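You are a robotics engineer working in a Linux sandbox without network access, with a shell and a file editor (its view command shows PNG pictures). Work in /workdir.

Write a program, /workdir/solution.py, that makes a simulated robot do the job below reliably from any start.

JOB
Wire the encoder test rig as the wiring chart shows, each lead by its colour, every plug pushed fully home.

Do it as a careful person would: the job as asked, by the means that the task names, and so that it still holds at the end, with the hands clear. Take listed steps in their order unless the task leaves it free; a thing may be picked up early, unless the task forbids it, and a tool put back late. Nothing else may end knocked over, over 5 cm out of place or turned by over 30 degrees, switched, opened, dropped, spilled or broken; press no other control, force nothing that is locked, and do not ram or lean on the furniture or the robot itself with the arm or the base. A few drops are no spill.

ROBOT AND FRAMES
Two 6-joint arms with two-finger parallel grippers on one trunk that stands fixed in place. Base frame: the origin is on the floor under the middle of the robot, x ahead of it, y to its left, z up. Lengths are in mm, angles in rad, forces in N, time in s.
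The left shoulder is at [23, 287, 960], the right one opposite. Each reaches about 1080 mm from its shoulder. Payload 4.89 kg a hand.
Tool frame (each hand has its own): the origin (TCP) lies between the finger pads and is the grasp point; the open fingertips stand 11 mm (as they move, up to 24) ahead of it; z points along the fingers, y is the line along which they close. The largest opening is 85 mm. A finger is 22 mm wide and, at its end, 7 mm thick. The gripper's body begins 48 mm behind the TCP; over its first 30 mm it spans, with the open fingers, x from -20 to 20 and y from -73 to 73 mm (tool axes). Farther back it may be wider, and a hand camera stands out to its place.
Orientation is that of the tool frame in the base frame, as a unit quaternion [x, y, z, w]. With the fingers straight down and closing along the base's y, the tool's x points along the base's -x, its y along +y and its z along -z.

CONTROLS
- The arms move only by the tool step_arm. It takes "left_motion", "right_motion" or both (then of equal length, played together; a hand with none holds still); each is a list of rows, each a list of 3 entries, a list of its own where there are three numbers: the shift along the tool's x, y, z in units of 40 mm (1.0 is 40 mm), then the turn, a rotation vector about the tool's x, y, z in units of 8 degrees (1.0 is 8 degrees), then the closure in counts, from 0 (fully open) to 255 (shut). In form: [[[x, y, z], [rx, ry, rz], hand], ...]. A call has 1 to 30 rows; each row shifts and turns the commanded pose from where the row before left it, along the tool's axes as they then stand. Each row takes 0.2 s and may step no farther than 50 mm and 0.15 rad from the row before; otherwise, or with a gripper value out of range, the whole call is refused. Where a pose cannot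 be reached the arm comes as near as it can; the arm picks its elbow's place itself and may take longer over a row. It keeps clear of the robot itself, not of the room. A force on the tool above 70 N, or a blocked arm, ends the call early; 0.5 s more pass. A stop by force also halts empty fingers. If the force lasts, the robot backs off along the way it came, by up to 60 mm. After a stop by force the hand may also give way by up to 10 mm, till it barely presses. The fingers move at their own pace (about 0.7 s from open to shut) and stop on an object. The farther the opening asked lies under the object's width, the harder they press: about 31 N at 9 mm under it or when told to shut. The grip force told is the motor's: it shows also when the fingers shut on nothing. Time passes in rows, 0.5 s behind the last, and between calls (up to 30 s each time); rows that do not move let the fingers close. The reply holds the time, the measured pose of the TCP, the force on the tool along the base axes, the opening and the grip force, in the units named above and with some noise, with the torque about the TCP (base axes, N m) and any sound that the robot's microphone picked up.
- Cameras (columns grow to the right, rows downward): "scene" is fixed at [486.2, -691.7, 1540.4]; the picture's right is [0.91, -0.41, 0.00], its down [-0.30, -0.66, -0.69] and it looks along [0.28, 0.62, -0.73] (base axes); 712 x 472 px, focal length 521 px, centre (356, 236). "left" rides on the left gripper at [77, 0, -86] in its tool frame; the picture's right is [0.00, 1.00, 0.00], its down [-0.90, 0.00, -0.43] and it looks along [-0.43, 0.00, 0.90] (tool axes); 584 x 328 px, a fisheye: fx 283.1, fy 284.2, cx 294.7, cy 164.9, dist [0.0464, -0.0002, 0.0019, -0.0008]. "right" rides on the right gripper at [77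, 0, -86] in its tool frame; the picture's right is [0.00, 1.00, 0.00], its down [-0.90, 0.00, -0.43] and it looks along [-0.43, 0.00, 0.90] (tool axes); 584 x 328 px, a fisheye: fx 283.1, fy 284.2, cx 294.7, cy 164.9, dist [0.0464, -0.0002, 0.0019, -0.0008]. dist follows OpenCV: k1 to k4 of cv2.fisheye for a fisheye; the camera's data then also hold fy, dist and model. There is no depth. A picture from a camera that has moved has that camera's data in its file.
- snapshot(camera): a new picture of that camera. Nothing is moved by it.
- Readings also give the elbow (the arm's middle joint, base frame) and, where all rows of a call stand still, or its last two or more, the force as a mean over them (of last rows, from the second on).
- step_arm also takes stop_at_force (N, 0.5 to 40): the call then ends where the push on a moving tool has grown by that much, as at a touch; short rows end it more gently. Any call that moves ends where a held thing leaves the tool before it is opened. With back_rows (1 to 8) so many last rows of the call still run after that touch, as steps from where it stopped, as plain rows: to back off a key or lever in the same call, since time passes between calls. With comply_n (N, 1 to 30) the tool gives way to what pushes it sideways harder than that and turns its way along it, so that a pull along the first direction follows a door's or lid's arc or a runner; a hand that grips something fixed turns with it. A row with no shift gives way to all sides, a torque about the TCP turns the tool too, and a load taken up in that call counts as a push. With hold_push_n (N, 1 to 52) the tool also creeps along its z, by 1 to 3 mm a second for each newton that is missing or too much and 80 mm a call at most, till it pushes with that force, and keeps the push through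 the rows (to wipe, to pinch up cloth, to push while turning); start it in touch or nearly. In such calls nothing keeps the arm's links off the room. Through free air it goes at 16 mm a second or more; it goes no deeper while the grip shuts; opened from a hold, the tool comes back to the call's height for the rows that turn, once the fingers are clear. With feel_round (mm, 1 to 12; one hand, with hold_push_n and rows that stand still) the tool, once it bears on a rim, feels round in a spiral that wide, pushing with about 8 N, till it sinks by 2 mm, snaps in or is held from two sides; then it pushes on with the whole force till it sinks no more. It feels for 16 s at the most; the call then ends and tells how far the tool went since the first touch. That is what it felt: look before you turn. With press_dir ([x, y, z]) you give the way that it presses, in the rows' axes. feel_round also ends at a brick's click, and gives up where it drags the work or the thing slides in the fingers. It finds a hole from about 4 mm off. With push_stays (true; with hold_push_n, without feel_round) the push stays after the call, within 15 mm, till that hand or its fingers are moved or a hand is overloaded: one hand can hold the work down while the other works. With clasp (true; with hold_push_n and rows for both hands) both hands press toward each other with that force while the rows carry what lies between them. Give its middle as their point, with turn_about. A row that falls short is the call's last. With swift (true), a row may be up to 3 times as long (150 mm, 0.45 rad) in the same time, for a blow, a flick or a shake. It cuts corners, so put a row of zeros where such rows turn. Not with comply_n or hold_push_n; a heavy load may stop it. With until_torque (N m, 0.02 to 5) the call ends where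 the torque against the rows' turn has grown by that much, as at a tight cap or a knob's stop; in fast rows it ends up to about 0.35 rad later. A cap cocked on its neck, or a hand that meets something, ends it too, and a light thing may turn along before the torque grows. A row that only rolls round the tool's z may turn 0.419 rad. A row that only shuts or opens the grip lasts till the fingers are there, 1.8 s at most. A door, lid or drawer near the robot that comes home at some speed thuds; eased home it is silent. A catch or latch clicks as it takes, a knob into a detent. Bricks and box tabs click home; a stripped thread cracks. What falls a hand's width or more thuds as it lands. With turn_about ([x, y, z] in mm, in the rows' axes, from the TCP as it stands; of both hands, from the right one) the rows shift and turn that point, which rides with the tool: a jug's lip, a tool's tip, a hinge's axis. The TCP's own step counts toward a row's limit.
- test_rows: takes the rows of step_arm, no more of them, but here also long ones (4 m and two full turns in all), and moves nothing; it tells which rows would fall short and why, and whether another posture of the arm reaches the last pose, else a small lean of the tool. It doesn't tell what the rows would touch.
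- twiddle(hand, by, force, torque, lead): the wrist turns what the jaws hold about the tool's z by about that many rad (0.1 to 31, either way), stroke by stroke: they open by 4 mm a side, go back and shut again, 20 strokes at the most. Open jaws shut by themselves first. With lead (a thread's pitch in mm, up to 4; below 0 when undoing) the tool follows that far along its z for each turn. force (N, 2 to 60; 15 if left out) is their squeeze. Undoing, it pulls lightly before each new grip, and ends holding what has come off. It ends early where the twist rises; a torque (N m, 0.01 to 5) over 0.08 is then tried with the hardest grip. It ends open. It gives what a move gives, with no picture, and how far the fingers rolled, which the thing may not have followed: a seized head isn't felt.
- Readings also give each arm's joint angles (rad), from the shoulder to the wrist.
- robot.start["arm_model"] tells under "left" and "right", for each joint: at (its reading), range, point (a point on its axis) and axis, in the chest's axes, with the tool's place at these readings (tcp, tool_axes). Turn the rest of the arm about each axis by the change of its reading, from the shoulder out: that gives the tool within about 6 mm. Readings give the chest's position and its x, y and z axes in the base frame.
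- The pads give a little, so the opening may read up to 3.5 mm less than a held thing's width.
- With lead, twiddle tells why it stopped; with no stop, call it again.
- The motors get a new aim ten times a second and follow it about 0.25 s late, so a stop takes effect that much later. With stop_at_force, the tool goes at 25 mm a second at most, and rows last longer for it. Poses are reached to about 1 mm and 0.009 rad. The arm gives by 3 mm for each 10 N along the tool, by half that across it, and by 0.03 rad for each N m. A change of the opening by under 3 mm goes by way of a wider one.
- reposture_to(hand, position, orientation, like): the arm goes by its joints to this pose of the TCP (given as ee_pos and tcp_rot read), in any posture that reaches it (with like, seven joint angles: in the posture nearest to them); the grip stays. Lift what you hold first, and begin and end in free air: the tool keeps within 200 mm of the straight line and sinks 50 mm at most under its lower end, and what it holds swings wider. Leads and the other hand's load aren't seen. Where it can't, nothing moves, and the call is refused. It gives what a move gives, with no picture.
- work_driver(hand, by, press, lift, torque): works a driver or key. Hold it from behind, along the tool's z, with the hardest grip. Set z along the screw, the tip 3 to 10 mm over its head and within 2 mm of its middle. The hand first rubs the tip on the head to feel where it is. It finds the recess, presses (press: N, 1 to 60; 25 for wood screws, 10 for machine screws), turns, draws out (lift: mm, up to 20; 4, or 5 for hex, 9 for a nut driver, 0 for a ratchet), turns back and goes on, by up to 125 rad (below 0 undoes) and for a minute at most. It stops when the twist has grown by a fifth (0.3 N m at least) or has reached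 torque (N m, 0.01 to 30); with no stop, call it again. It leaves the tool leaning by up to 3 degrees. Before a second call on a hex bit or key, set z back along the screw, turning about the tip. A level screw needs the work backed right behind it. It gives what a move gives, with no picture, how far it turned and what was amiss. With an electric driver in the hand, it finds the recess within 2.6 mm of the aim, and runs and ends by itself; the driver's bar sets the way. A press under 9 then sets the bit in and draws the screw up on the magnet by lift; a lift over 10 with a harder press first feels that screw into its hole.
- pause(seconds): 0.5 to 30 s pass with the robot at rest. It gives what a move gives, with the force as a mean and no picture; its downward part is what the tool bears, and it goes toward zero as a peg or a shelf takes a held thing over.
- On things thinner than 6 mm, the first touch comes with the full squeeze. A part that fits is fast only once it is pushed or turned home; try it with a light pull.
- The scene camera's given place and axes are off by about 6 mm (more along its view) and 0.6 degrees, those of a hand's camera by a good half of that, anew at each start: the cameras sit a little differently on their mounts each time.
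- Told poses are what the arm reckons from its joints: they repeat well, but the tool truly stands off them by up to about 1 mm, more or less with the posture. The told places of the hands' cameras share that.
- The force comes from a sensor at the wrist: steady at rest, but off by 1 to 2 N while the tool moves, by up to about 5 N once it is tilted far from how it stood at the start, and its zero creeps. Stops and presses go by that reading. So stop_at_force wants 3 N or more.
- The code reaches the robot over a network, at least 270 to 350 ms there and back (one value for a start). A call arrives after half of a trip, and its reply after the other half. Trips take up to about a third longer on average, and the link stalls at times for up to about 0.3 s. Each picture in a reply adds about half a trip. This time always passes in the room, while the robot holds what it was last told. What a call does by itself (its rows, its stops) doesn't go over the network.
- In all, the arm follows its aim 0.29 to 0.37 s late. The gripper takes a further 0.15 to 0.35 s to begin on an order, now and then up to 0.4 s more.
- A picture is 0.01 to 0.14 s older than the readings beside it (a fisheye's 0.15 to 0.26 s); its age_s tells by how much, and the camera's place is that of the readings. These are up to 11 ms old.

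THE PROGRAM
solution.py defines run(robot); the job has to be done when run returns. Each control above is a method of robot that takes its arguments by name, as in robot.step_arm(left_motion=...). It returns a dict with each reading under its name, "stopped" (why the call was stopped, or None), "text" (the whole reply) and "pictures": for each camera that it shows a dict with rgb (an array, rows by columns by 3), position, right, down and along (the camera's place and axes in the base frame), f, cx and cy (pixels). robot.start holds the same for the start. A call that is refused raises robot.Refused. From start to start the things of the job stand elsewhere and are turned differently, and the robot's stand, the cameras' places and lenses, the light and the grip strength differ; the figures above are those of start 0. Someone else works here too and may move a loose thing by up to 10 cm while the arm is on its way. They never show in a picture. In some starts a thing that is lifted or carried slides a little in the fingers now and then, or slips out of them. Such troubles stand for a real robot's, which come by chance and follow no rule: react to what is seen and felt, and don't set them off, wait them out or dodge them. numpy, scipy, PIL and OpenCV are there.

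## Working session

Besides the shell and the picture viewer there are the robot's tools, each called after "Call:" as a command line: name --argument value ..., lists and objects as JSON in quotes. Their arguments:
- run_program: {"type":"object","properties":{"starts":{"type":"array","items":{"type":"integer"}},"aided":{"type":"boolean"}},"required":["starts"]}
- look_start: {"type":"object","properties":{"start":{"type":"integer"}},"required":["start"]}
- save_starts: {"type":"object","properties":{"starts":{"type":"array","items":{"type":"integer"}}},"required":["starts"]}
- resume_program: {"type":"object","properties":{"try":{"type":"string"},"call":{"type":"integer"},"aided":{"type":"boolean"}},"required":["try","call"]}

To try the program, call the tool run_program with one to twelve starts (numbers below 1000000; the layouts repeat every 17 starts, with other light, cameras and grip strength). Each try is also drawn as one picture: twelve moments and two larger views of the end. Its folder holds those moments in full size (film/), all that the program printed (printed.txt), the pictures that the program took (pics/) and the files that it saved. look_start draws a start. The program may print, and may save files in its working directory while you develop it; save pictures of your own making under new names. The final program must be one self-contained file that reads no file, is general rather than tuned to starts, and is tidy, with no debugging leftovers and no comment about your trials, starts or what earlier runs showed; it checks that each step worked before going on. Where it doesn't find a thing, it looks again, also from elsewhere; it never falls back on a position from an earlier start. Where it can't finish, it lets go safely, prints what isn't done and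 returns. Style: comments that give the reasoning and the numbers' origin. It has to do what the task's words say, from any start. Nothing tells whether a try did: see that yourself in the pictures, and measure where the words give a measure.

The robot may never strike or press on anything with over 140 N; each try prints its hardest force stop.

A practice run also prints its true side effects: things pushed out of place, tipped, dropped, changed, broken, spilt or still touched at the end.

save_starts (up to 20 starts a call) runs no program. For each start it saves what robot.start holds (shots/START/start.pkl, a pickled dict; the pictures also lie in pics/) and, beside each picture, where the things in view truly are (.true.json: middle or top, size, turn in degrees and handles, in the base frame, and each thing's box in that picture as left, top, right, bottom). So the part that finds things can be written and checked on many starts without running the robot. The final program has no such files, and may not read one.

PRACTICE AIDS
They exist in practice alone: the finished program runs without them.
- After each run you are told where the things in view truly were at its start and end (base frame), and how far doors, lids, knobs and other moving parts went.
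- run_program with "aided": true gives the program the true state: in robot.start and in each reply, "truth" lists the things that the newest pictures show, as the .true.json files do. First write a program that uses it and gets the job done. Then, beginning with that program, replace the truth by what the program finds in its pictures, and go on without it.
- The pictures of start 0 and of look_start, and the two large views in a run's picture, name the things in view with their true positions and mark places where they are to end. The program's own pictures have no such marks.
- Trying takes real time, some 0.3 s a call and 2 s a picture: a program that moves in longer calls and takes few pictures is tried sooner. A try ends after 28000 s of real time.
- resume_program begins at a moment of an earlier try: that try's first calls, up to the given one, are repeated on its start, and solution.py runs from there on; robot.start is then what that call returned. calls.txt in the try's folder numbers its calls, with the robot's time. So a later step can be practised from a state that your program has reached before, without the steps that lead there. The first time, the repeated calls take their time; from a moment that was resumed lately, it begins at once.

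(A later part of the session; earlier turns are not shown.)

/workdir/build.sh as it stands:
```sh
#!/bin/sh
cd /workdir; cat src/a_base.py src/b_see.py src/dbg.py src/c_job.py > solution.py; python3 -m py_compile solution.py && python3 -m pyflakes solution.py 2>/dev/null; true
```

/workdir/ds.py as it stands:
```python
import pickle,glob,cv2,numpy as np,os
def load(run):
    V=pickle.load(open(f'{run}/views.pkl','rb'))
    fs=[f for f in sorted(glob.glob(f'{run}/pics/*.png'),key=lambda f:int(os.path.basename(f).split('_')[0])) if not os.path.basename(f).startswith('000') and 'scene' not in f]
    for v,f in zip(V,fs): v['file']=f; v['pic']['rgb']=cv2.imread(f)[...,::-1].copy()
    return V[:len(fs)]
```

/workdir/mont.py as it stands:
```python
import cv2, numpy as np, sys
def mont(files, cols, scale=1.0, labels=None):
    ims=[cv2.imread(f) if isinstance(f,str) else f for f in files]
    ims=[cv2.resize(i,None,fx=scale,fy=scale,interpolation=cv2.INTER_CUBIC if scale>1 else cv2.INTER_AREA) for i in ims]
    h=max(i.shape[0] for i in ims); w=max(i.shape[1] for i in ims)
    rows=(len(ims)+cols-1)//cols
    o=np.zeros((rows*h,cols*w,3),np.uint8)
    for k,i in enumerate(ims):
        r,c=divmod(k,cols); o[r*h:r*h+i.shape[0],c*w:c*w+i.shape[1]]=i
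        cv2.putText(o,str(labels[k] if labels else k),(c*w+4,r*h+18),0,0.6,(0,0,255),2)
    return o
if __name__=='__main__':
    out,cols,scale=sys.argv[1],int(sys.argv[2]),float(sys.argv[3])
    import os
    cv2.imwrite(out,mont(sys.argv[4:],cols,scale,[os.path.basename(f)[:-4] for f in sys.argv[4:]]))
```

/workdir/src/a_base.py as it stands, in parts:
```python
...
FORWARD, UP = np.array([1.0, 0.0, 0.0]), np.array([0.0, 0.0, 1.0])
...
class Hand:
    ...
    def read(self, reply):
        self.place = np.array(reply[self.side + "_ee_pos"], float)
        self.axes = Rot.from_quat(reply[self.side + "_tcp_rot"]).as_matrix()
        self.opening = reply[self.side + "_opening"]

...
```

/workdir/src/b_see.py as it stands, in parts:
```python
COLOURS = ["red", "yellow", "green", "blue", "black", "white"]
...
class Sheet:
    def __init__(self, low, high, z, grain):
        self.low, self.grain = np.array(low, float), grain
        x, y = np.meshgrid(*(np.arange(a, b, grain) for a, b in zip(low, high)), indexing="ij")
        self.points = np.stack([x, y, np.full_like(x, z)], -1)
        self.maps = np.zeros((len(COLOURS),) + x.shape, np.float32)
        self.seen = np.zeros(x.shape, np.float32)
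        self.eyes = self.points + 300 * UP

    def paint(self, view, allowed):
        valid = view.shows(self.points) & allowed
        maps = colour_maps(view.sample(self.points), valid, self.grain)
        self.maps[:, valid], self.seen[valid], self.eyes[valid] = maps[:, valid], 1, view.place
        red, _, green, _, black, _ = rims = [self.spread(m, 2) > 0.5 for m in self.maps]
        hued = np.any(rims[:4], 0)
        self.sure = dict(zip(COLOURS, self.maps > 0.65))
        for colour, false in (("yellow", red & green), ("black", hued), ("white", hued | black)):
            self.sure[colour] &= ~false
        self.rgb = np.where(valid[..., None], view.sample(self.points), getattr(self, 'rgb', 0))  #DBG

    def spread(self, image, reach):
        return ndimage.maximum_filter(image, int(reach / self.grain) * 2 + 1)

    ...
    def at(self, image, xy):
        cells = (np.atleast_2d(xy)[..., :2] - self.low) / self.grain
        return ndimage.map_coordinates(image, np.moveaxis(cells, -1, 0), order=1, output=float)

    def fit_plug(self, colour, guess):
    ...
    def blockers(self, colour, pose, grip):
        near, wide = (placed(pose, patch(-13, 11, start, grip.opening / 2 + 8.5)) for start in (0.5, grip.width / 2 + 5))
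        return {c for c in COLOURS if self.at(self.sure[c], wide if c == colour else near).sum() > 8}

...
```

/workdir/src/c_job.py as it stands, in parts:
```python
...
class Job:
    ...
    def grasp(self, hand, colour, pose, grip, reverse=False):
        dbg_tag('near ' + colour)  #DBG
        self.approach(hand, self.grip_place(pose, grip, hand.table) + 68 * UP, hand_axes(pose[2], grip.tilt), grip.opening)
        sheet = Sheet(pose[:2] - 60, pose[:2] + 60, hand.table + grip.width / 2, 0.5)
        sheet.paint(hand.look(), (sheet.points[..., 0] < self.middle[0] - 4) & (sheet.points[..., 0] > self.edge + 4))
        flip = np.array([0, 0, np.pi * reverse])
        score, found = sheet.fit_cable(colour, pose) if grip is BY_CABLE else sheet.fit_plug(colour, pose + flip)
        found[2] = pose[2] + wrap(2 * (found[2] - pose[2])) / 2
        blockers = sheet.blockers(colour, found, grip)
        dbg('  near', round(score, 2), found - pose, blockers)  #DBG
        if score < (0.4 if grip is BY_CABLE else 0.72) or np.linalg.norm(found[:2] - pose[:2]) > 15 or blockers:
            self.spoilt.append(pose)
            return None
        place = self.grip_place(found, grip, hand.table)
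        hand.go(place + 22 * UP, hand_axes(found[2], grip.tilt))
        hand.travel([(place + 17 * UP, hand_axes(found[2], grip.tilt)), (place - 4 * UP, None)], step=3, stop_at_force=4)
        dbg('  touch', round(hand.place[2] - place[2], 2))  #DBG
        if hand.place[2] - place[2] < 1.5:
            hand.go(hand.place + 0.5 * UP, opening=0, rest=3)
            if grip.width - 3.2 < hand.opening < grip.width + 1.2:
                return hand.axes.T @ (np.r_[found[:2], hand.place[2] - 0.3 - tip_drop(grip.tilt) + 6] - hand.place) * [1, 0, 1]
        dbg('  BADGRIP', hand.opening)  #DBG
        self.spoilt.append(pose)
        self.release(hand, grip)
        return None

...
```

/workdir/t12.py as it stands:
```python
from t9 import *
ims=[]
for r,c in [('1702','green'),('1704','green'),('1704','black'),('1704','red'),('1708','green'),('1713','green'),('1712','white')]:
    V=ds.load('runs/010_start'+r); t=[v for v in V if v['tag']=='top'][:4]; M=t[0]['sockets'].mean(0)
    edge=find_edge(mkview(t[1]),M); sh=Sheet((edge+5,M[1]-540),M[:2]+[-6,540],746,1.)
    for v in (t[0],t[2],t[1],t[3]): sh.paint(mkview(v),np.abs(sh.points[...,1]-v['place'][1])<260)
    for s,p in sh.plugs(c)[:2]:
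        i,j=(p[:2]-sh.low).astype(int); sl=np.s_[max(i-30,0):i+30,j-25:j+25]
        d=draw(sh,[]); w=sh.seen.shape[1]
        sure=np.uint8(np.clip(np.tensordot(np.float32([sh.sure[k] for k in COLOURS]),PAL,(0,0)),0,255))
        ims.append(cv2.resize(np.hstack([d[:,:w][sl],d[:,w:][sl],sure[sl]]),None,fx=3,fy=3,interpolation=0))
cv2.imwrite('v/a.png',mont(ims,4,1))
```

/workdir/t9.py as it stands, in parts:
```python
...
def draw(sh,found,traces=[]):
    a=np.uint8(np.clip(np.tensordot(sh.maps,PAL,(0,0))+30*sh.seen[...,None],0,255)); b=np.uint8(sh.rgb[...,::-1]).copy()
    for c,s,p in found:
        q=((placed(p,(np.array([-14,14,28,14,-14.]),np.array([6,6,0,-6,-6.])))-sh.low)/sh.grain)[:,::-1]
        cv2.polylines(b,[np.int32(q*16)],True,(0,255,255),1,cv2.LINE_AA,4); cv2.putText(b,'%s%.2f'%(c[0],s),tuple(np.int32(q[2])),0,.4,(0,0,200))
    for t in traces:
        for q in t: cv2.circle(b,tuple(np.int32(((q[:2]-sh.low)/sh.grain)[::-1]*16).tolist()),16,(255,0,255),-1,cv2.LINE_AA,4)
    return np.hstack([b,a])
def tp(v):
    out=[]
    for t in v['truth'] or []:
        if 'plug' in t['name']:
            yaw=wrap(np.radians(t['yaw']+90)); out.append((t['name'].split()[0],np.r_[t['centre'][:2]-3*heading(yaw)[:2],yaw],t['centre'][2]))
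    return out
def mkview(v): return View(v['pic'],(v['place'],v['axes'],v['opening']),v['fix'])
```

View /workdir/v/a.png

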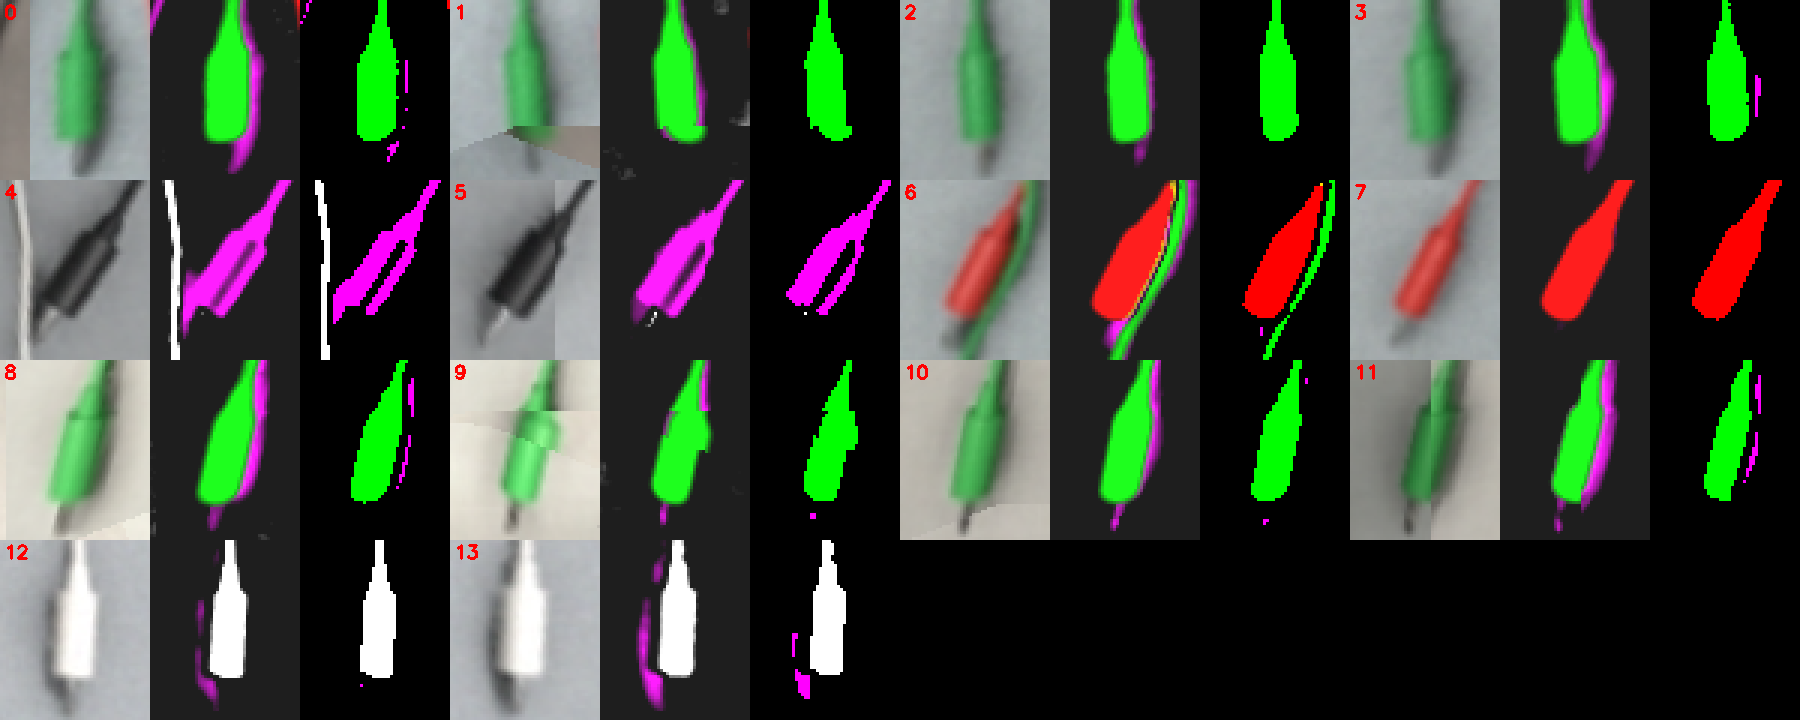

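```bash
cd /workdir && python3 - <<'E'
s=open('src/b_see.py').read()
old=s[s.index("        red, _, green, _, black"):s.index("        self.rgb = np.where")]
new='''        marks = self.maps > 0.65
        marks[4:] &= ~self.spread(self.maps[:4].max(0) > 0.5, 2)
        for colour, mark in zip(COLOURS, marks):
            patches, _ = ndimage.label(self.spread(mark, 2))
            self.sure[colour] = mark & (np.bincount(patches[mark], minlength=patches.max() + 1) * self.grain ** 2 > 70)[patches]
'''
s=s.replace(old,new).replace("        self.eyes = self.points + 300 * UP\n","        self.eyes = self.points + 300 * UP\n        self.sure = {}\n")
open('src/b_see.py','w').write(s)
E
python3 t11.py 2>&1 | grep -v "order\|transfer\|DRAW\|SHIFT"; cat t10.py
```

```text
1702
    [('red', set(), {'green': 24}), ('white', set(), {'blue': 28}), ('white', set(), {'blue': 15})]
    t 1.4 284.0
1704
    [('red', {'green'}, {'green': 4}), ('black', {'white'}, {})]
    t 1.4 284.0
1708
    [('green', set(), {'red': 28})]
    t 1.4 284.0
1709
    []
    connect red 0
    t 1.3 283.0
1710
    [('green', set(), {'black': 18})]
    t 1.4 284.0
1712
    [('green', {'black'}, {}), ('black', set(), {'green': 24})]
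    t 1.5 284.0
1713
    [('white', set(), {'black': 15})]
    connect red 0
    t 1.3 283.0
1716
    [('red', set(), {'green': 32}), ('red', set(), {'green': 11}), ('green', set(), {'red': 30}), ('black', set(), {'green': 32}), ('black', set(), {'green': 34})]
    connect white 13
    t 1.4 284.0
from t9 import *
import t9
ims=[]; errs=[]
for r in sorted(glob.glob('runs/010*')):
    V=ds.load(r); v=[v for v in V if v['tag']=='chart'][0]; M=v['sockets'].mean(0); X,Y,Z=M
    L=[]; t9.dbg=lambda *a: L.append(a[-1][1:].round(2).tolist())
    print(r[-4:],read_chart(mkview(v),M),L)
    t=[v for v in V if v['tag']=='top']
    print('   ',[(np.array(find_edges(mkview(v),M))-[X,Y,Y]).round() for v in t[:4]])
    for v in V:
        if v['tag'].startswith('near'):
            c=v['tag'].split()[1]; p=min([p for p in tp(v) if p[0]==c],key=lambda p:np.linalg.norm(p[1][:2]-v['place'][:2]))[1]
            sh=Sheet(p[:2]-70,p[:2]+70,v['table']+6,.5); sh.paint(mkview(v),sh.points[...,0]<X-4)
            s,q=sh.fit_plug(c,p+[2,-2,.1]); e=Rot.from_euler('z',-p[2]).apply(q-p)
            errs.append((COLOURS.index(c),s,e[0],e[1],np.degrees(e[2])))
            if s<.85 or abs(e[0])>2: ims.append(draw(sh,[(c,s,q)])); print('   ',c,errs[-1])
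E=np.array(errs)
for k in range(6):
    if (E[:,0]==k).any(): print(COLOURS[k],(E[:,0]==k).sum(),E[E[:,0]==k,1:].mean(0),E[E[:,0]==k,1:].std(0),E[E[:,0]==k,1].min())
cv2.imwrite('v/a.png',mont(ims[:12],3,1))
```

```bash
cd /workdir && sed -i "s/for r,c in \[.*\]:/for r,c in [('1716','green'),('1716','black'),('1712','green'),('1709','white'),('1708','red'),('1713','white')]:/" t12.py && python3 t12.py && cat > t13.py <<'E'
from t9 import *
from collections import namedtuple
Grip = namedtuple("Grip", "tilt opening width")
ims=[];n=0
for r in sorted(glob.glob('runs/010*')):
    V=ds.load(r); v=[v for v in V if v['tag']=='chart'][0]; M=v['sockets'].mean(0); X,Y,Z=M
    for v in V:
        if v['tag'].startswith('near'):
            c=v['tag'].split()[1]; p=min([p for p in tp(v) if p[0]==c],key=lambda p:np.linalg.norm(p[1][:2]-v['place'][:2]))[1]
            sh=Sheet(p[:2]-60,p[:2]+60,v['table']+6,.5); sh.paint(mkview(v),sh.points[...,0]<X-4)
            s,q=sh.fit_plug(c,p+[2,-2,.1]); e=Rot.from_euler('z',-p[2]).apply(q-p); n+=1
            b=sh.blockers(c,q,Grip(0,17.5,12))
            if b or s<.8: ims.append(draw(sh,[(c,s,q)])); print('   ',c,s,e,b)
print(n)
if ims: cv2.imwrite('v/b.png',mont(ims[:12],3,1))
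E
python3 t13.py
```

```text
    red 0.9150205493337602 [ 2.18 -0.27  0.01] {'green'}
    black 0.8945493598192326 [ 0.27 -0.14  0.  ] {'white'}
    white 0.8897563952809395 [ 2.03 -0.47 -0.02] {'black'}
    yellow 0.8962489248014119 [ 1.99 -0.48 -0.  ] {'white'}
    green 0.9316315316599887 [1.3  0.42 0.01] {'black'}
80
```

View /workdir/v/a.png

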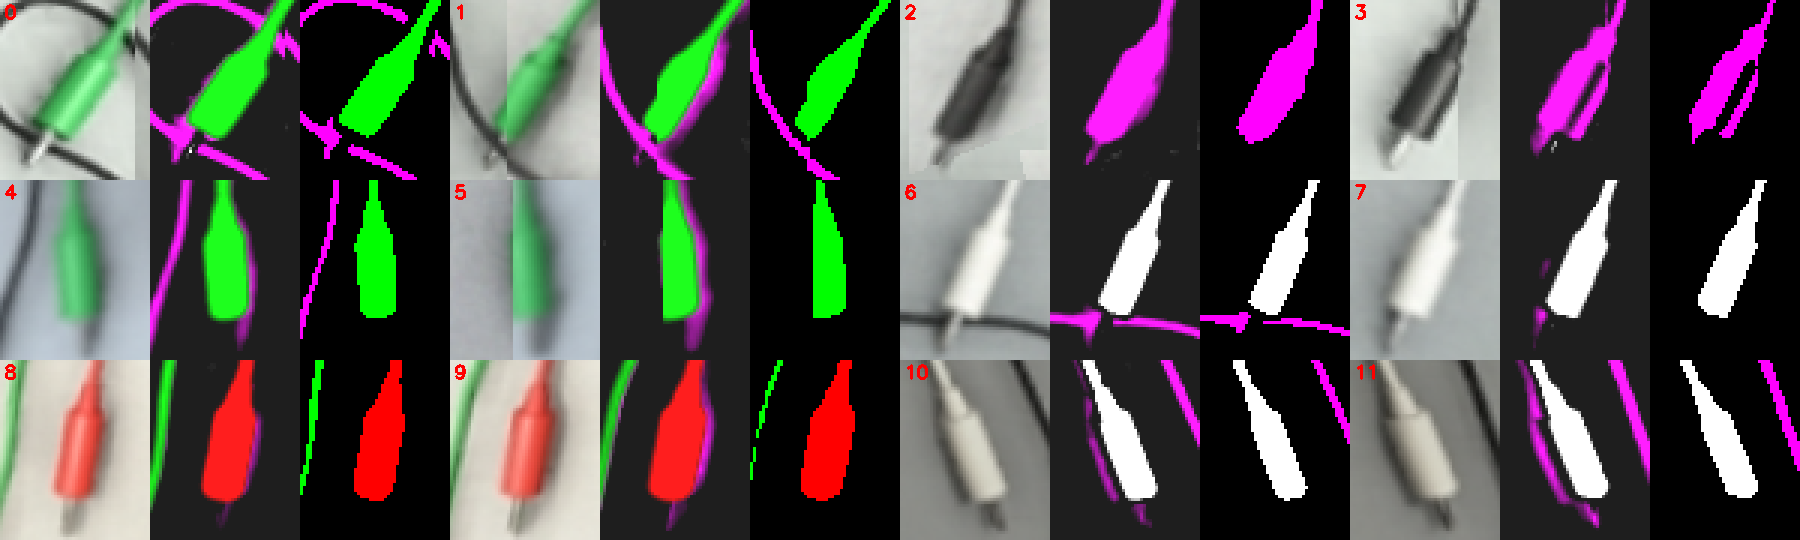

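View /workdir/v/b.png

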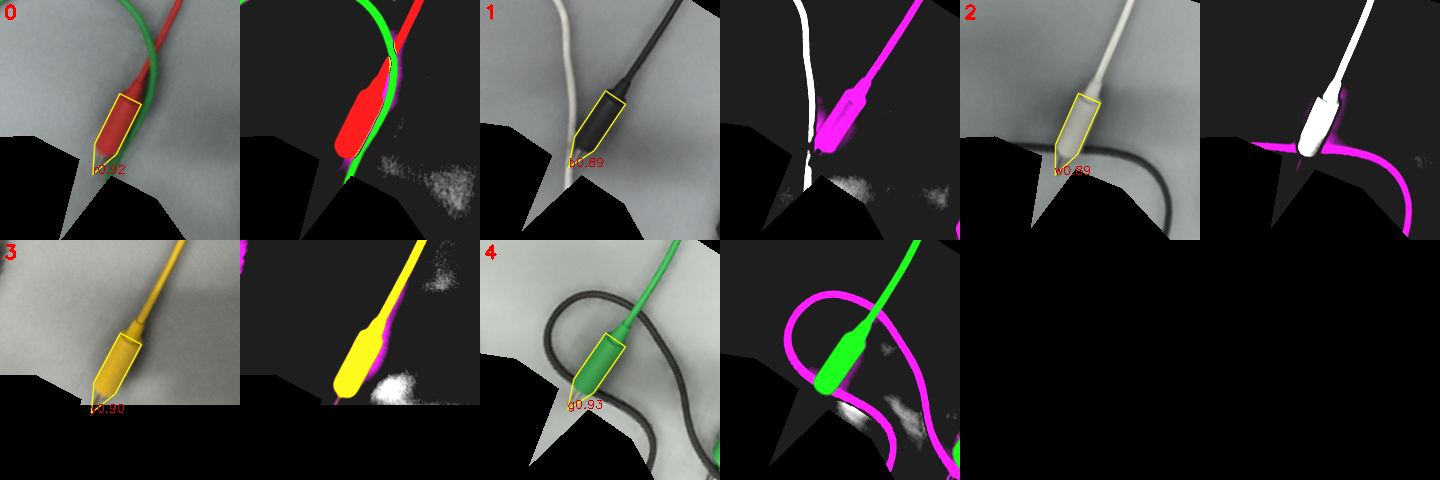

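```bash
cd /workdir && python3 - <<'E'
s=open('src/c_job.py').read()
s=s.replace("        blockers = sheet.blockers(colour, found, grip)\n","        blockers = [c for c in sheet.blockers(colour, found, grip) if self.sheet.at(self.sheet.spread(self.sheet.sure[c], 30), found)]\n")
open('src/c_job.py','w').write(s)
E
./build.sh
```

```text
(no output)
```

Call:
run_program --starts '[3400,3402,3404,3409]'

```text
start 3400: the program ran to its end; ended at 745 s after 345 calls; force stops 0; side effects: none; picture: runs/011_start3400/film.png
truly, at the start (base frame, mm): yellow test lead middle [660.0, 254.0, 742.0]; yellow test plug middle [767.0, 256.0, 746.0], turned -112.0 degrees; yellow test plug middle [736.0, 178.0, 746.0], turned -112.0 degrees; red test lead middle [684.0, 86.0, 742.0]; red test plug middle [781.0, 131.0, 746.0], turned -85.0 degrees; red test plug middle [784.0, 47.0, 746.0], turned -91.0 degrees; green test lead middle [686.0, 75.0, 744.0]; green test plug middle [791.0, 91.0, 746.0], turned -102.0 degrees; green test plug middle [776.0, 19.0, 746.0], turned -102.0 degrees; black test lead middle [663.0, -69.0, 742.0]; black test plug middle [766.0, -38.0, 746.0], turned -96.0 degrees; black test plug middle [757.0, -121.0, 746.0], turned -96.0 degrees; white test lead middle [690.0, -191.0, 742.0]; white test plug middle [797.0, -193.0, 746.0], turned -114.0 degrees; white test plug middle [763.0, -269.0, 746.0], turned -114.0 degrees; blue test lead middle [638.0, -371.0, 742.0]
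truly, at the end (base frame, mm): yellow test lead middle [790.0, 108.0, 760.0]; yellow test plug middle [878.0, 204.0, 772.0], turned -90.0 degrees; yellow test plug middle [878.0, 11.0, 772.0], turned -90.0 degrees; red test lead middle [783.0, 197.0, 756.0]; red test plug middle [878.0, 254.0, 772.0], turned -90.0 degrees; red test plug middle [878.0, 140.0, 772.0], turned -90.0 degrees; green test lead middle [787.0, -144.0, 758.0]; green test plug middle [878.0, -61.0, 772.0], turned -90.0 degrees; green test plug middle [878.0, -228.0, 772.0], turned -90.0 degrees; black test lead middle [782.0, 22.0, 756.0]; black test plug middle [878.0, 68.0, 772.0], turned -90.0 degrees; black test plug middle [878.0, -25.0, 772.0], turned -90.0 degrees; white test lead middle [788.0, -216.0, 755.0]; white test plug middle [878.0, -133.0, 772.0], turned -90.0 degrees; white test plug middle [878.0, -300.0, 772.0], turned -90.0 degrees; blue test lead middle [787.0, -181.0, 757.0]
All twelve plugs are home.

start 3402: the program ran to its end; ended at 779 s after 384 calls; force stops 0; side effects: none; picture: runs/011_start3402/film.png
truly, at the start (base frame, mm): yellow test lead middle [589.0, 245.0, 742.0]; yellow test plug middle [662.0, 324.0, 746.0], turned -66.0 degrees; yellow test plug middle [697.0, 247.0, 746.0], turned -66.0 degrees; red test lead middle [628.0, 53.0, 742.0]; red test plug middle [706.0, 117.0, 746.0], turned -82.0 degrees; red test plug middle [740.0, 36.0, 746.0], turned -77.0 degrees; green test lead middle [615.0, 41.0, 743.0]; green test plug middle [715.0, 83.0, 746.0], turned -86.0 degrees; green test plug middle [713.0, -1.0, 746.0], turned -91.0 degrees; black test lead middle [632.0, -52.0, 742.0]; black test plug middle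 [739.0, -47.0, 746.0], turned -110.0 degrees; black test plug middle [710.0, -126.0, 746.0], turned -110.0 degrees; white test lead middle [616.0, -269.0, 742.0]; white test plug middle [691.0, -192.0, 746.0], turned -67.0 degrees; white test plug middle [724.0, -270.0, 746.0], turned -67.0 degrees; blue test lead middle [570.0, -318.0, 744.0]
truly, at the end (base frame, mm): yellow test lead middle [691.0, 108.0, 760.0]; yellow test plug middle [778.0, 204.0, 772.0], turned -90.0 degrees; yellow test plug middle [778.0, 11.0, 772.0], turned -90.0 degrees; red test lead middle [683.0, 196.0, 756.0]; red test plug middle [778.0, 254.0, 772.0], turned -90.0 degrees; red test plug middle [778.0, 140.0, 772.0], turned -90.0 degrees; green test lead middle [687.0, -146.0, 759.0]; green test plug middle [778.0, -61.0, 772.0], turned -90.0 degrees; green test plug middle [778.0, -228.0, 772.0], turned -90.0 degrees; black test lead middle [682.0, 23.0, 756.0]; black test plug middle [778.0, 68.0, 772.0], turned -90.0 degrees; black test plug middle [778.0, -25.0, 772.0], turned -90.0 degrees; white test lead middle [688.0, -216.0, 756.0]; white test plug middle [778.0, -133.0, 772.0], turned -90.0 degrees; white test plug middle [778.0, -300.0, 772.0], turned -90.0 degrees; blue test lead middle [687.0, -181.0, 757.0]
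All twelve plugs are home.

start 3404: the program ran to its end; ended at 108 s after 63 calls; force stops 0; side effects: none; picture: runs/011_start3404/film.png
truly, at the start (base frame, mm): yellow test lead middle [707.0, 249.0, 742.0]; yellow test plug middle [783.0, 325.0, 746.0], turned -68.0 degrees; yellow test plug middle [814.0, 246.0, 746.0], turned -68.0 degrees; red test lead middle [598.0, 136.0, 742.0]; red test plug middle [705.0, 129.0, 746.0], turned -117.0 degrees; red test plug middle [667.0, 54.0, 746.0], turned -117.0 degrees; green test lead middle [646.0, 16.0, 744.0]; green test plug middle [738.0, 49.0, 746.0], turned -86.0 degrees; green test plug middle [744.0, -34.0, 746.0], turned -86.0 degrees; black test lead middle [659.0, -99.0, 742.0]; black test plug middle [764.0, -119.0, 746.0], turned -124.0 degrees; black test plug middle [718.0, -188.0, 746.0], turned -124.0 degrees; white test lead middle [699.0, -246.0, 742.0]; white test plug middle [798.0, -204.0, 746.0], turned -90.0 degrees; white test plug middle [797.0, -288.0, 746.0], turned -90.0 degrees; blue test lead middle [766.0, -472.0, 742.0]
truly, at the end (base frame, mm): yellow test lead middle [707.0, 249.0, 742.0]; yellow test plug middle [783.0, 325.0, 746.0], turned -68.0 degrees; yellow test plug middle [814.0, 246.0, 746.0], turned -68.0 degrees; red test lead middle [598.0, 136.0, 742.0]; red test plug middle [705.0, 129.0, 746.0], turned -117.0 degrees; red test plug middle [667.0, 54.0, 746.0], turned -117.0 degrees; green test lead middle [646.0, 16.0, 744.0]; green test plug middle [738.0, 49.0, 746.0], turned -86.0 degrees; green test plug middle [744.0, -34.0, 746.0], turned -86.0 degrees; black test lead middle [659.0, -99.0, 742.0]; black test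 plug middle [764.0, -119.0, 746.0], turned -124.0 degrees; black test plug middle [718.0, -188.0, 746.0], turned -124.0 degrees; white test lead middle [699.0, -246.0, 742.0]; white test plug middle [798.0, -204.0, 746.0], turned -90.0 degrees; white test plug middle [797.0, -288.0, 746.0], turned -90.0 degrees; blue test lead middle [766.0, -472.0, 742.0]
Not done: the left camera could not be matched to the sockets

start 3409: the program ran to its end; ended at 753 s after 359 calls; force stops 0; side effects: none; picture: runs/011_start3409/film.png
truly, at the start (base frame, mm): yellow test lead middle [636.0, 386.0, 742.0]; yellow test plug middle [743.0, 378.0, 746.0], turned -118.0 degrees; yellow test plug middle [704.0, 303.0, 746.0], turned -118.0 degrees; red test lead middle [637.0, 227.0, 742.0]; red test plug middle [744.0, 226.0, 746.0], turned -114.0 degrees; red test plug middle [710.0, 149.0, 746.0], turned -114.0 degrees; green test lead middle [587.0, 65.0, 742.0]; green test plug middle [692.0, 86.0, 746.0], turned -102.0 degrees; green test plug middle [675.0, 3.0, 746.0], turned -102.0 degrees; black test lead middle [640.0, -210.0, 742.0]; black test plug middle [715.0, -144.0, 746.0], turned -74.0 degrees; black test plug middle [738.0, -224.0, 746.0], turned -74.0 degrees; white test lead middle [515.0, -113.0, 742.0]; white test plug middle [622.0, -113.0, 746.0], turned -113.0 degrees; white test plug middle [589.0, -190.0, 746.0], turned -113.0 degrees; blue test lead middle [561.0, -368.0, 742.0]
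truly, at the end (base frame, mm): yellow test lead middle [691.0, 109.0, 758.0]; yellow test plug middle [778.0, 204.0, 772.0], turned -90.0 degrees; yellow test plug middle [778.0, 11.0, 772.0], turned -90.0 degrees; red test lead middle [683.0, 197.0, 756.0]; red test plug middle [778.0, 254.0, 772.0], turned -90.0 degrees; red test plug middle [778.0, 140.0, 772.0], turned -90.0 degrees; green test lead middle [688.0, -144.0, 756.0]; green test plug middle [778.0, -61.0, 772.0], turned -90.0 degrees; green test plug middle [778.0, -228.0, 772.0], turned -90.0 degrees; black test lead middle [689.0, 21.0, 755.0]; black test plug middle [778.0, 68.0, 772.0], turned -90.0 degrees; black test plug middle [778.0, -25.0, 772.0], turned -90.0 degrees; white test lead middle [688.0, -217.0, 756.0]; white test plug middle [778.0, -133.0, 772.0], turned -90.0 degrees; white test plug middle [778.0, -300.0, 772.0], turned -90.0 degrees; blue test lead middle [687.0, -181.0, 758.0]
All twelve plugs are home.
```

View /workdir/runs/011_start3400/film.png

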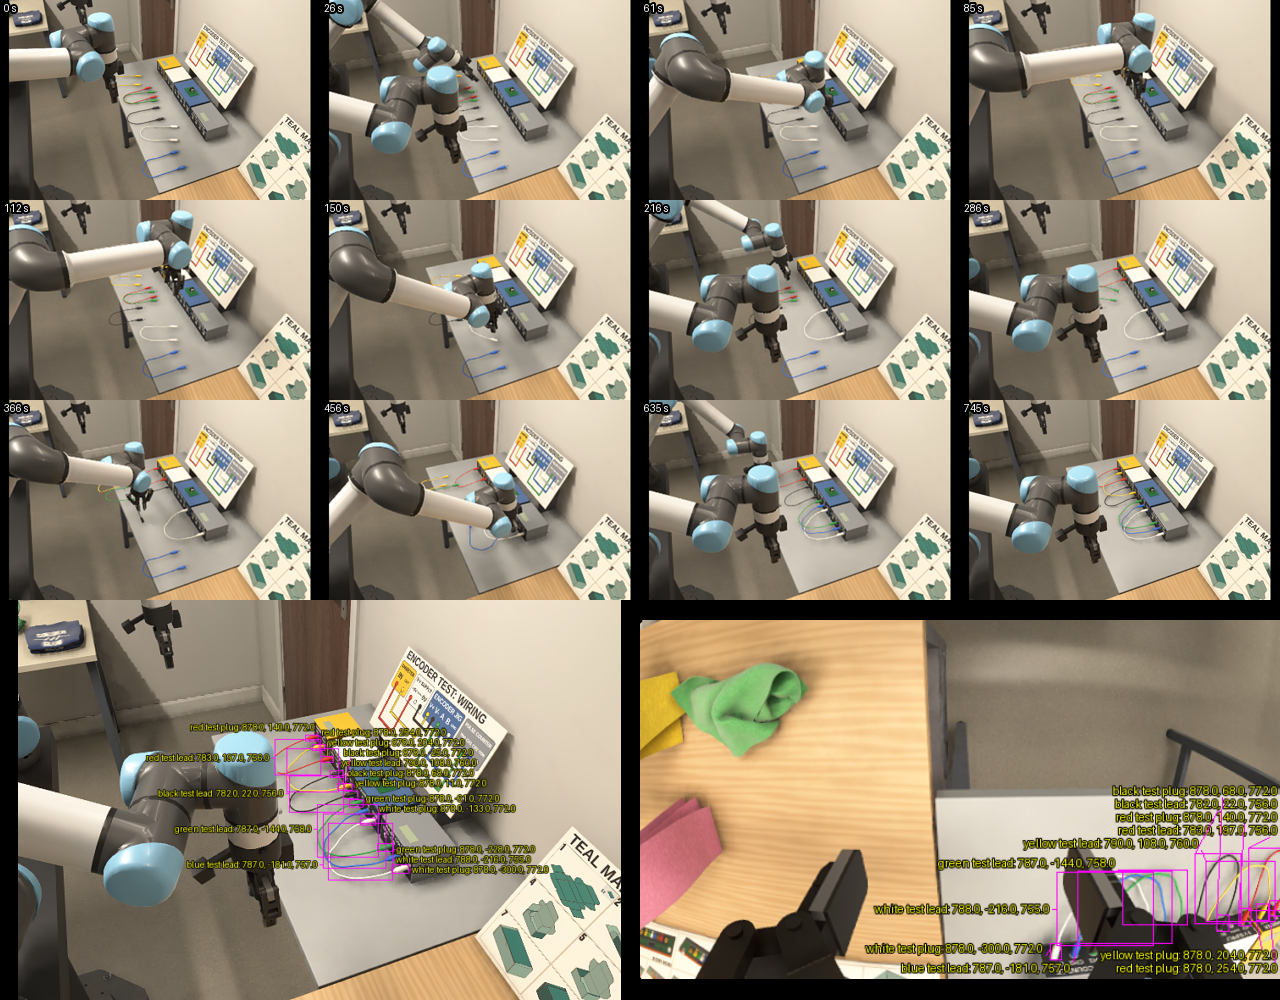

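```bash
cd /workdir; cut -c1-200 runs/011_start3404/log.txt | grep -v "view" | tail -60; for r in 3400 3402 3409; do echo == $r; grep -v "^    go\|^    view\|  map\|chart\|order" runs/011_start$r/log.txt | grep "calib\|edge\|FAIL\|BAD\|SEARCH\|NUDGE\|check\|REACH" | cut -c1-200; done
```

```text
    go l [ 600.  200. 1000.] err [-0.2  0.2  0. ] [-0.  4.  2.] F [-0.8, -0.6, -0.1] o 85.3 t 2.1  
    go r [ 600. -200. 1000.] err [-0.3 -0.1  0.1] [-4.  2. -3.] F [-0.8, -0.9, 0.4] o 85.3 t 4.6  
    go r [ 520. -450. 1000.] err [ 0.4 -0.2 -1.5] [ 6. -6.  2.] F [0.0, 0.0, 0.4] o 85.3 t 7.9  
    go l [680.   40.9 898. ] err [ 0.6 -0.3  0.6] [ 1. -3. -4.] F [-0.4, -0.2, 0.4] o 85.3 t 10.5  
    go l [760.  120.9 853. ] err [ 0.   0.1 -0.2] [ 2. -0.  2.] F [-0.3, 0.0, -0.2] o 85.3 t 13.1  
    go l [760.  -39.1 853. ] err [-0.2 -0.7 -0.1] [ 2. -0.  2.] F [-0.1, -0.4, 0.4] o 85.3 t 15.8  
    go l [760.   40.9 853. ] err [0.  1.  0.1] [-5.  4. -7.] F [0.0, 0.4, 0.1] o 85.3 t 19.1  
    go l [760.   40.9 853. ] err [ 0.  -0.7  0.4] [ 4. -5.  7.] F [-0.2, -0.2, -0.4] o 85.3 t 23.3  
    go l [740.   40.9 853. ] err [0.6 0.2 0.2] [-4.  4. -1.] F [-0.9, -1.3, -0.7] o 85.3 t 26.7  
    go l [750.   40.9 853. ] err [-0.4  0.2  0.1] [ 0. -6.  2.] F [0.1, 0.5, 0.3] o 85.3 t 30.1  
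    go l [795.   40.9 793. ] err [-0.1 -0.2 -0.5] [-2.  4.  2.] F [-0.4, -0.6, -0.1] o 13.2 t 33.3  
    go l [795.   40.9 748. ] err [ 0.1 -0.4 18. ]  F [-0.6, 0.3, 1.0] o 13.2 t 36.5 stopped in row 11 (left hand): the force on the tool changed by as much as was asked; the commanded pose now l 
    go l [795.1  40.5 786. ] err [-0.1  0.1  0.1]  F [0.0, 0.2, 0.4] o 13.2 t 38.1  
    go l [795.   40.6 851. ] err [-0.1  0.1 -0.5]  F [-0.3, -0.4, -0.2] o 13.2 t 40.2  
    go l [680.   60.9 898. ] err [0.1 0.6 0.8] [ 5.  1. -7.] F [-1.1, -0.6, -0.6] o 83.2 t 42.3  
    go l [760.  140.9 853. ] err [-0.5  0.1 -0.6] [-6. -6.  1.] F [-0.2, 0.0, 0.0] o 83.2 t 44.8  
    go l [760.  -19.1 853. ] err [ 0.5 -0.8 -0.7] [2. 4. 2.] F [-0.4, -0.2, 0.2] o 83.2 t 47.6  
    go l [760.   60.9 853. ] err [0.3 0.2 0.6] [-2. -4. -7.] F [0.2, 0.4, 0.6] o 83.2 t 50.8  
    go l [760.   60.9 853. ] err [0.4 0.4 0.4] [ 3. -0.  7.] F [-0.2, -0.4, -0.2] o 83.2 t 55.0  
    go l [740.   60.9 853. ] err [-0.5  0.6  0.2] [ 2. -2.  1.] F [-1.0, -1.2, -1.1] o 83.2 t 58.5  
    go l [750.   60.9 853. ] err [ 0.  -0.8 -0.4] [-4.  0. -2.] F [0.3, 0.5, -0.2] o 83.2 t 62.0  
    go l [795.   60.9 793. ] err [ 0.   0.4 -0.2] [ 0.  6. -2.] F [-0.2, 0.2, 0.1] o 13.5 t 65.2  
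    go l [795.   60.9 748. ] err [-0.1  0.2 18. ]  F [-0.6, 0.1, 0.9] o 13.5 t 68.4 stopped in row 12 (left hand): the force on the tool changed by as much as was asked; the commanded pose now l 
    go l [794.9  61.1 786. ] err [ 0.1  0.1 -0.1]  F [-0.1, -0.4, -0.1] o 13.5 t 70.2  
    go l [795.   61.2 851. ] err [-0.5  0.2 -0.2]  F [0.1, 0.2, -0.2] o 13.5 t 72.3  
    go l [680.   80.9 898. ] err [ 0.2 -0.8  0.6] [ 3. -5. -4.] F [-0.2, 0.0, -0.1] o 83.7 t 74.3  
    go l [760.  160.9 853. ] err [-0.3  0.5 -0.8] [-1.  4.  6.] F [-0.4, -0.5, 0.0] o 83.7 t 77.0  
    go l [760.    0.9 853. ] err [-0.3  0.2  0. ] [ 0. -0. -2.] F [-0.6, -0.1, -0.3] o 83.7 t 79.8  
    go l [760.   80.9 853. ] err [-0.5 -0.2 -0.1] [ 3. -2.  2.] F [0.2, 0.5, 0.3] o 83.7 t 82.9  
    go l [760.   80.9 853. ] err [-0.4 -0.3  0.5] [-6.  5. -3.] F [-0.5, -0.5, -0.3] o 83.7 t 87.2  
    go l [740.   80.9 853. ] err [ 0.   0.6 -0.2] [ 4.  2. -1.] F [-1.1, -1.6, -0.6] o 83.7 t 90.6  
    go l [750.   80.9 853. ] err [ 0.  -0.5 -0.4] [ 0. -4.  0.] F [0.2, 0.6, -0.8] o 83.7 t 94.0  
    go l [795.   80.9 793. ] err [0.4 0.2 0.4] [-2.  4. -0.] F [-0.5, -0.1, 0.2] o 13.5 t 97.2  
    go l [795.   80.9 748. ] err [ 0.5  0.1 18.3]  F [-0.6, -0.3, 1.2] o 13.5 t 100.6 stopped in row 12 (left hand): the force on the tool changed by as much as was asked; the commanded pose now l 
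    go l [795.5  81.  786.3] err [-0.1  0.2 -0.2]  F [-0.4, -0.1, -0.2] o 13.5 t 102.2  
    go l [ 520.  450. 1000.] err [-2.7 -1.6 -1.4] [-2. -6.  2.] F [-0.2, 0.1, 0.2] o 13.5 t 106.7  
    go r [ 520. -450. 1000.] err [-0.1  0.3  0.3] [-4.  0.  2.] F [-0.3, 0.1, -0.9] o 85.3 t 108.1  
== 3400
calib [  0.93   1.41  -4.54  -4.34  -1.54   4.82 890.   -36.21 771.47  -2.18   2.11] 52 0.09 [ 0.08 -1.86]
edge 285.0
calib [ -0.04   0.89  -1.28   1.09  -1.96  14.5  889.38 -36.91 772.    -1.35   1.29] 59 0.13 [-0.07 -0.25]
  check IN red 0.83 proud 0.57 aside 0.73 1
  check OUT yellow 0.83 proud 0.69 aside 0.75 1
  check +5V red 0.83 proud 0.03 aside 0.01 -1
  check 0V black 0.81 proud -0.93 aside -0.5 -1
  check V+ yellow 0.83 proud 0.25 aside -0.33 -2
  check V- black 0.75 proud -0.37 aside 0.89 0
  check B blue 0.84 proud 0.59 aside -0.14 0
  check GND white 0.83 proud -0.63 aside -0.16 0
  check A green 0.85 proud -0.34 aside 0.08 1
  check CH1 green 0.85 proud -0.21 aside 0.1 0
  check CH2 blue 0.84 proud -0.02 aside -0.24 -1
  check COM white 0.84 proud -0.87 aside -0.36 -1
== 3402
calib [  2.96   2.73  -4.21  -4.18   4.6   -2.12 789.48 -36.74 771.41  -0.37   2.29] 50 0.12 [ 0.06 -1.05]
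edge 283.0
calib [  1.96  -0.05  -2.15  -3.51  -1.38  -5.21 788.9  -37.39 771.53   1.42  -2.28] 58 0.07 [-0.11  0.02]
  REACH right [array([555., -94., 856.]), array([555., -94., 766.]), array([774., -25., 792.])] right hand would fall short: row 2, 3, 4, 5 (row 2: the arm would meet the other arm; short by 20.0 mm a
  check IN red 0.83 proud 0.17 aside 0.82 1
  check OUT yellow 0.83 proud 0.18 aside 0.75 1
  check +5V red 0.82 proud 0.56 aside 0.04 -1
  check 0V black 0.82 proud -0.79 aside -0.11 -1
  check V+ yellow 0.83 proud 0.36 aside 0.42 0
  check V- black 0.75 proud -0.84 aside 0.48 -1
  check B blue 0.85 proud -0.52 aside 0.3 0
  check GND white 0.86 proud -1.41 aside -0.23 -1
  check A green 0.86 proud -1.38 aside 0.5 1
  check CH1 green 0.86 proud -1.72 aside 0.26 0
  check CH2 blue 0.84 proud -0.76 aside 0.12 -1
  check COM white 0.86 proud -1.74 aside 0.09 -1
== 3409
calib [  3.17   4.32   6.48   3.51  -2.25   6.19 789.46 -35.83 771.14  -2.99   3.17] 52 0.11 [ 0.03 -1.53]
edge 283.0
calib [  0.68   1.51  -3.96  -3.61  -1.99  -0.82 789.68 -37.26 772.24   0.29   0.01] 57 0.1 [-0.06 -0.  ]
  REACH left [array([597.,  89., 856.]), array([597.,  89., 766.]), array([774.,  69., 791.])] left hand would fall short: row 4, 5 (row 4: the arm would meet the other arm; short by 38.0 mm and 0.279
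  check IN red 0.84 proud -0.38 aside 1.1 2
  check OUT yellow 0.83 proud -0.3 aside 1.09 2
  check +5V red 0.84 proud -1.09 aside -0.39 -1
  check 0V black 0.82 proud -1.4 aside 0.2 0
  check V+ yellow 0.82 proud 0.31 aside 0.31 -1
  check V- black 0.74 proud -0.77 aside 0.34 0
  check B blue 0.85 proud -0.45 aside 0.34 1
  check GND white 0.86 proud -1.44 aside 0.11 0
  check A green 0.86 proud -1.28 aside 0.52 1
  check CH1 green 0.86 proud -1.48 aside 0.1 0
  check CH2 blue 0.84 proud -0.41 aside 0.19 0
  check COM white 0.85 proud -1.33 aside -0.43 -1
```

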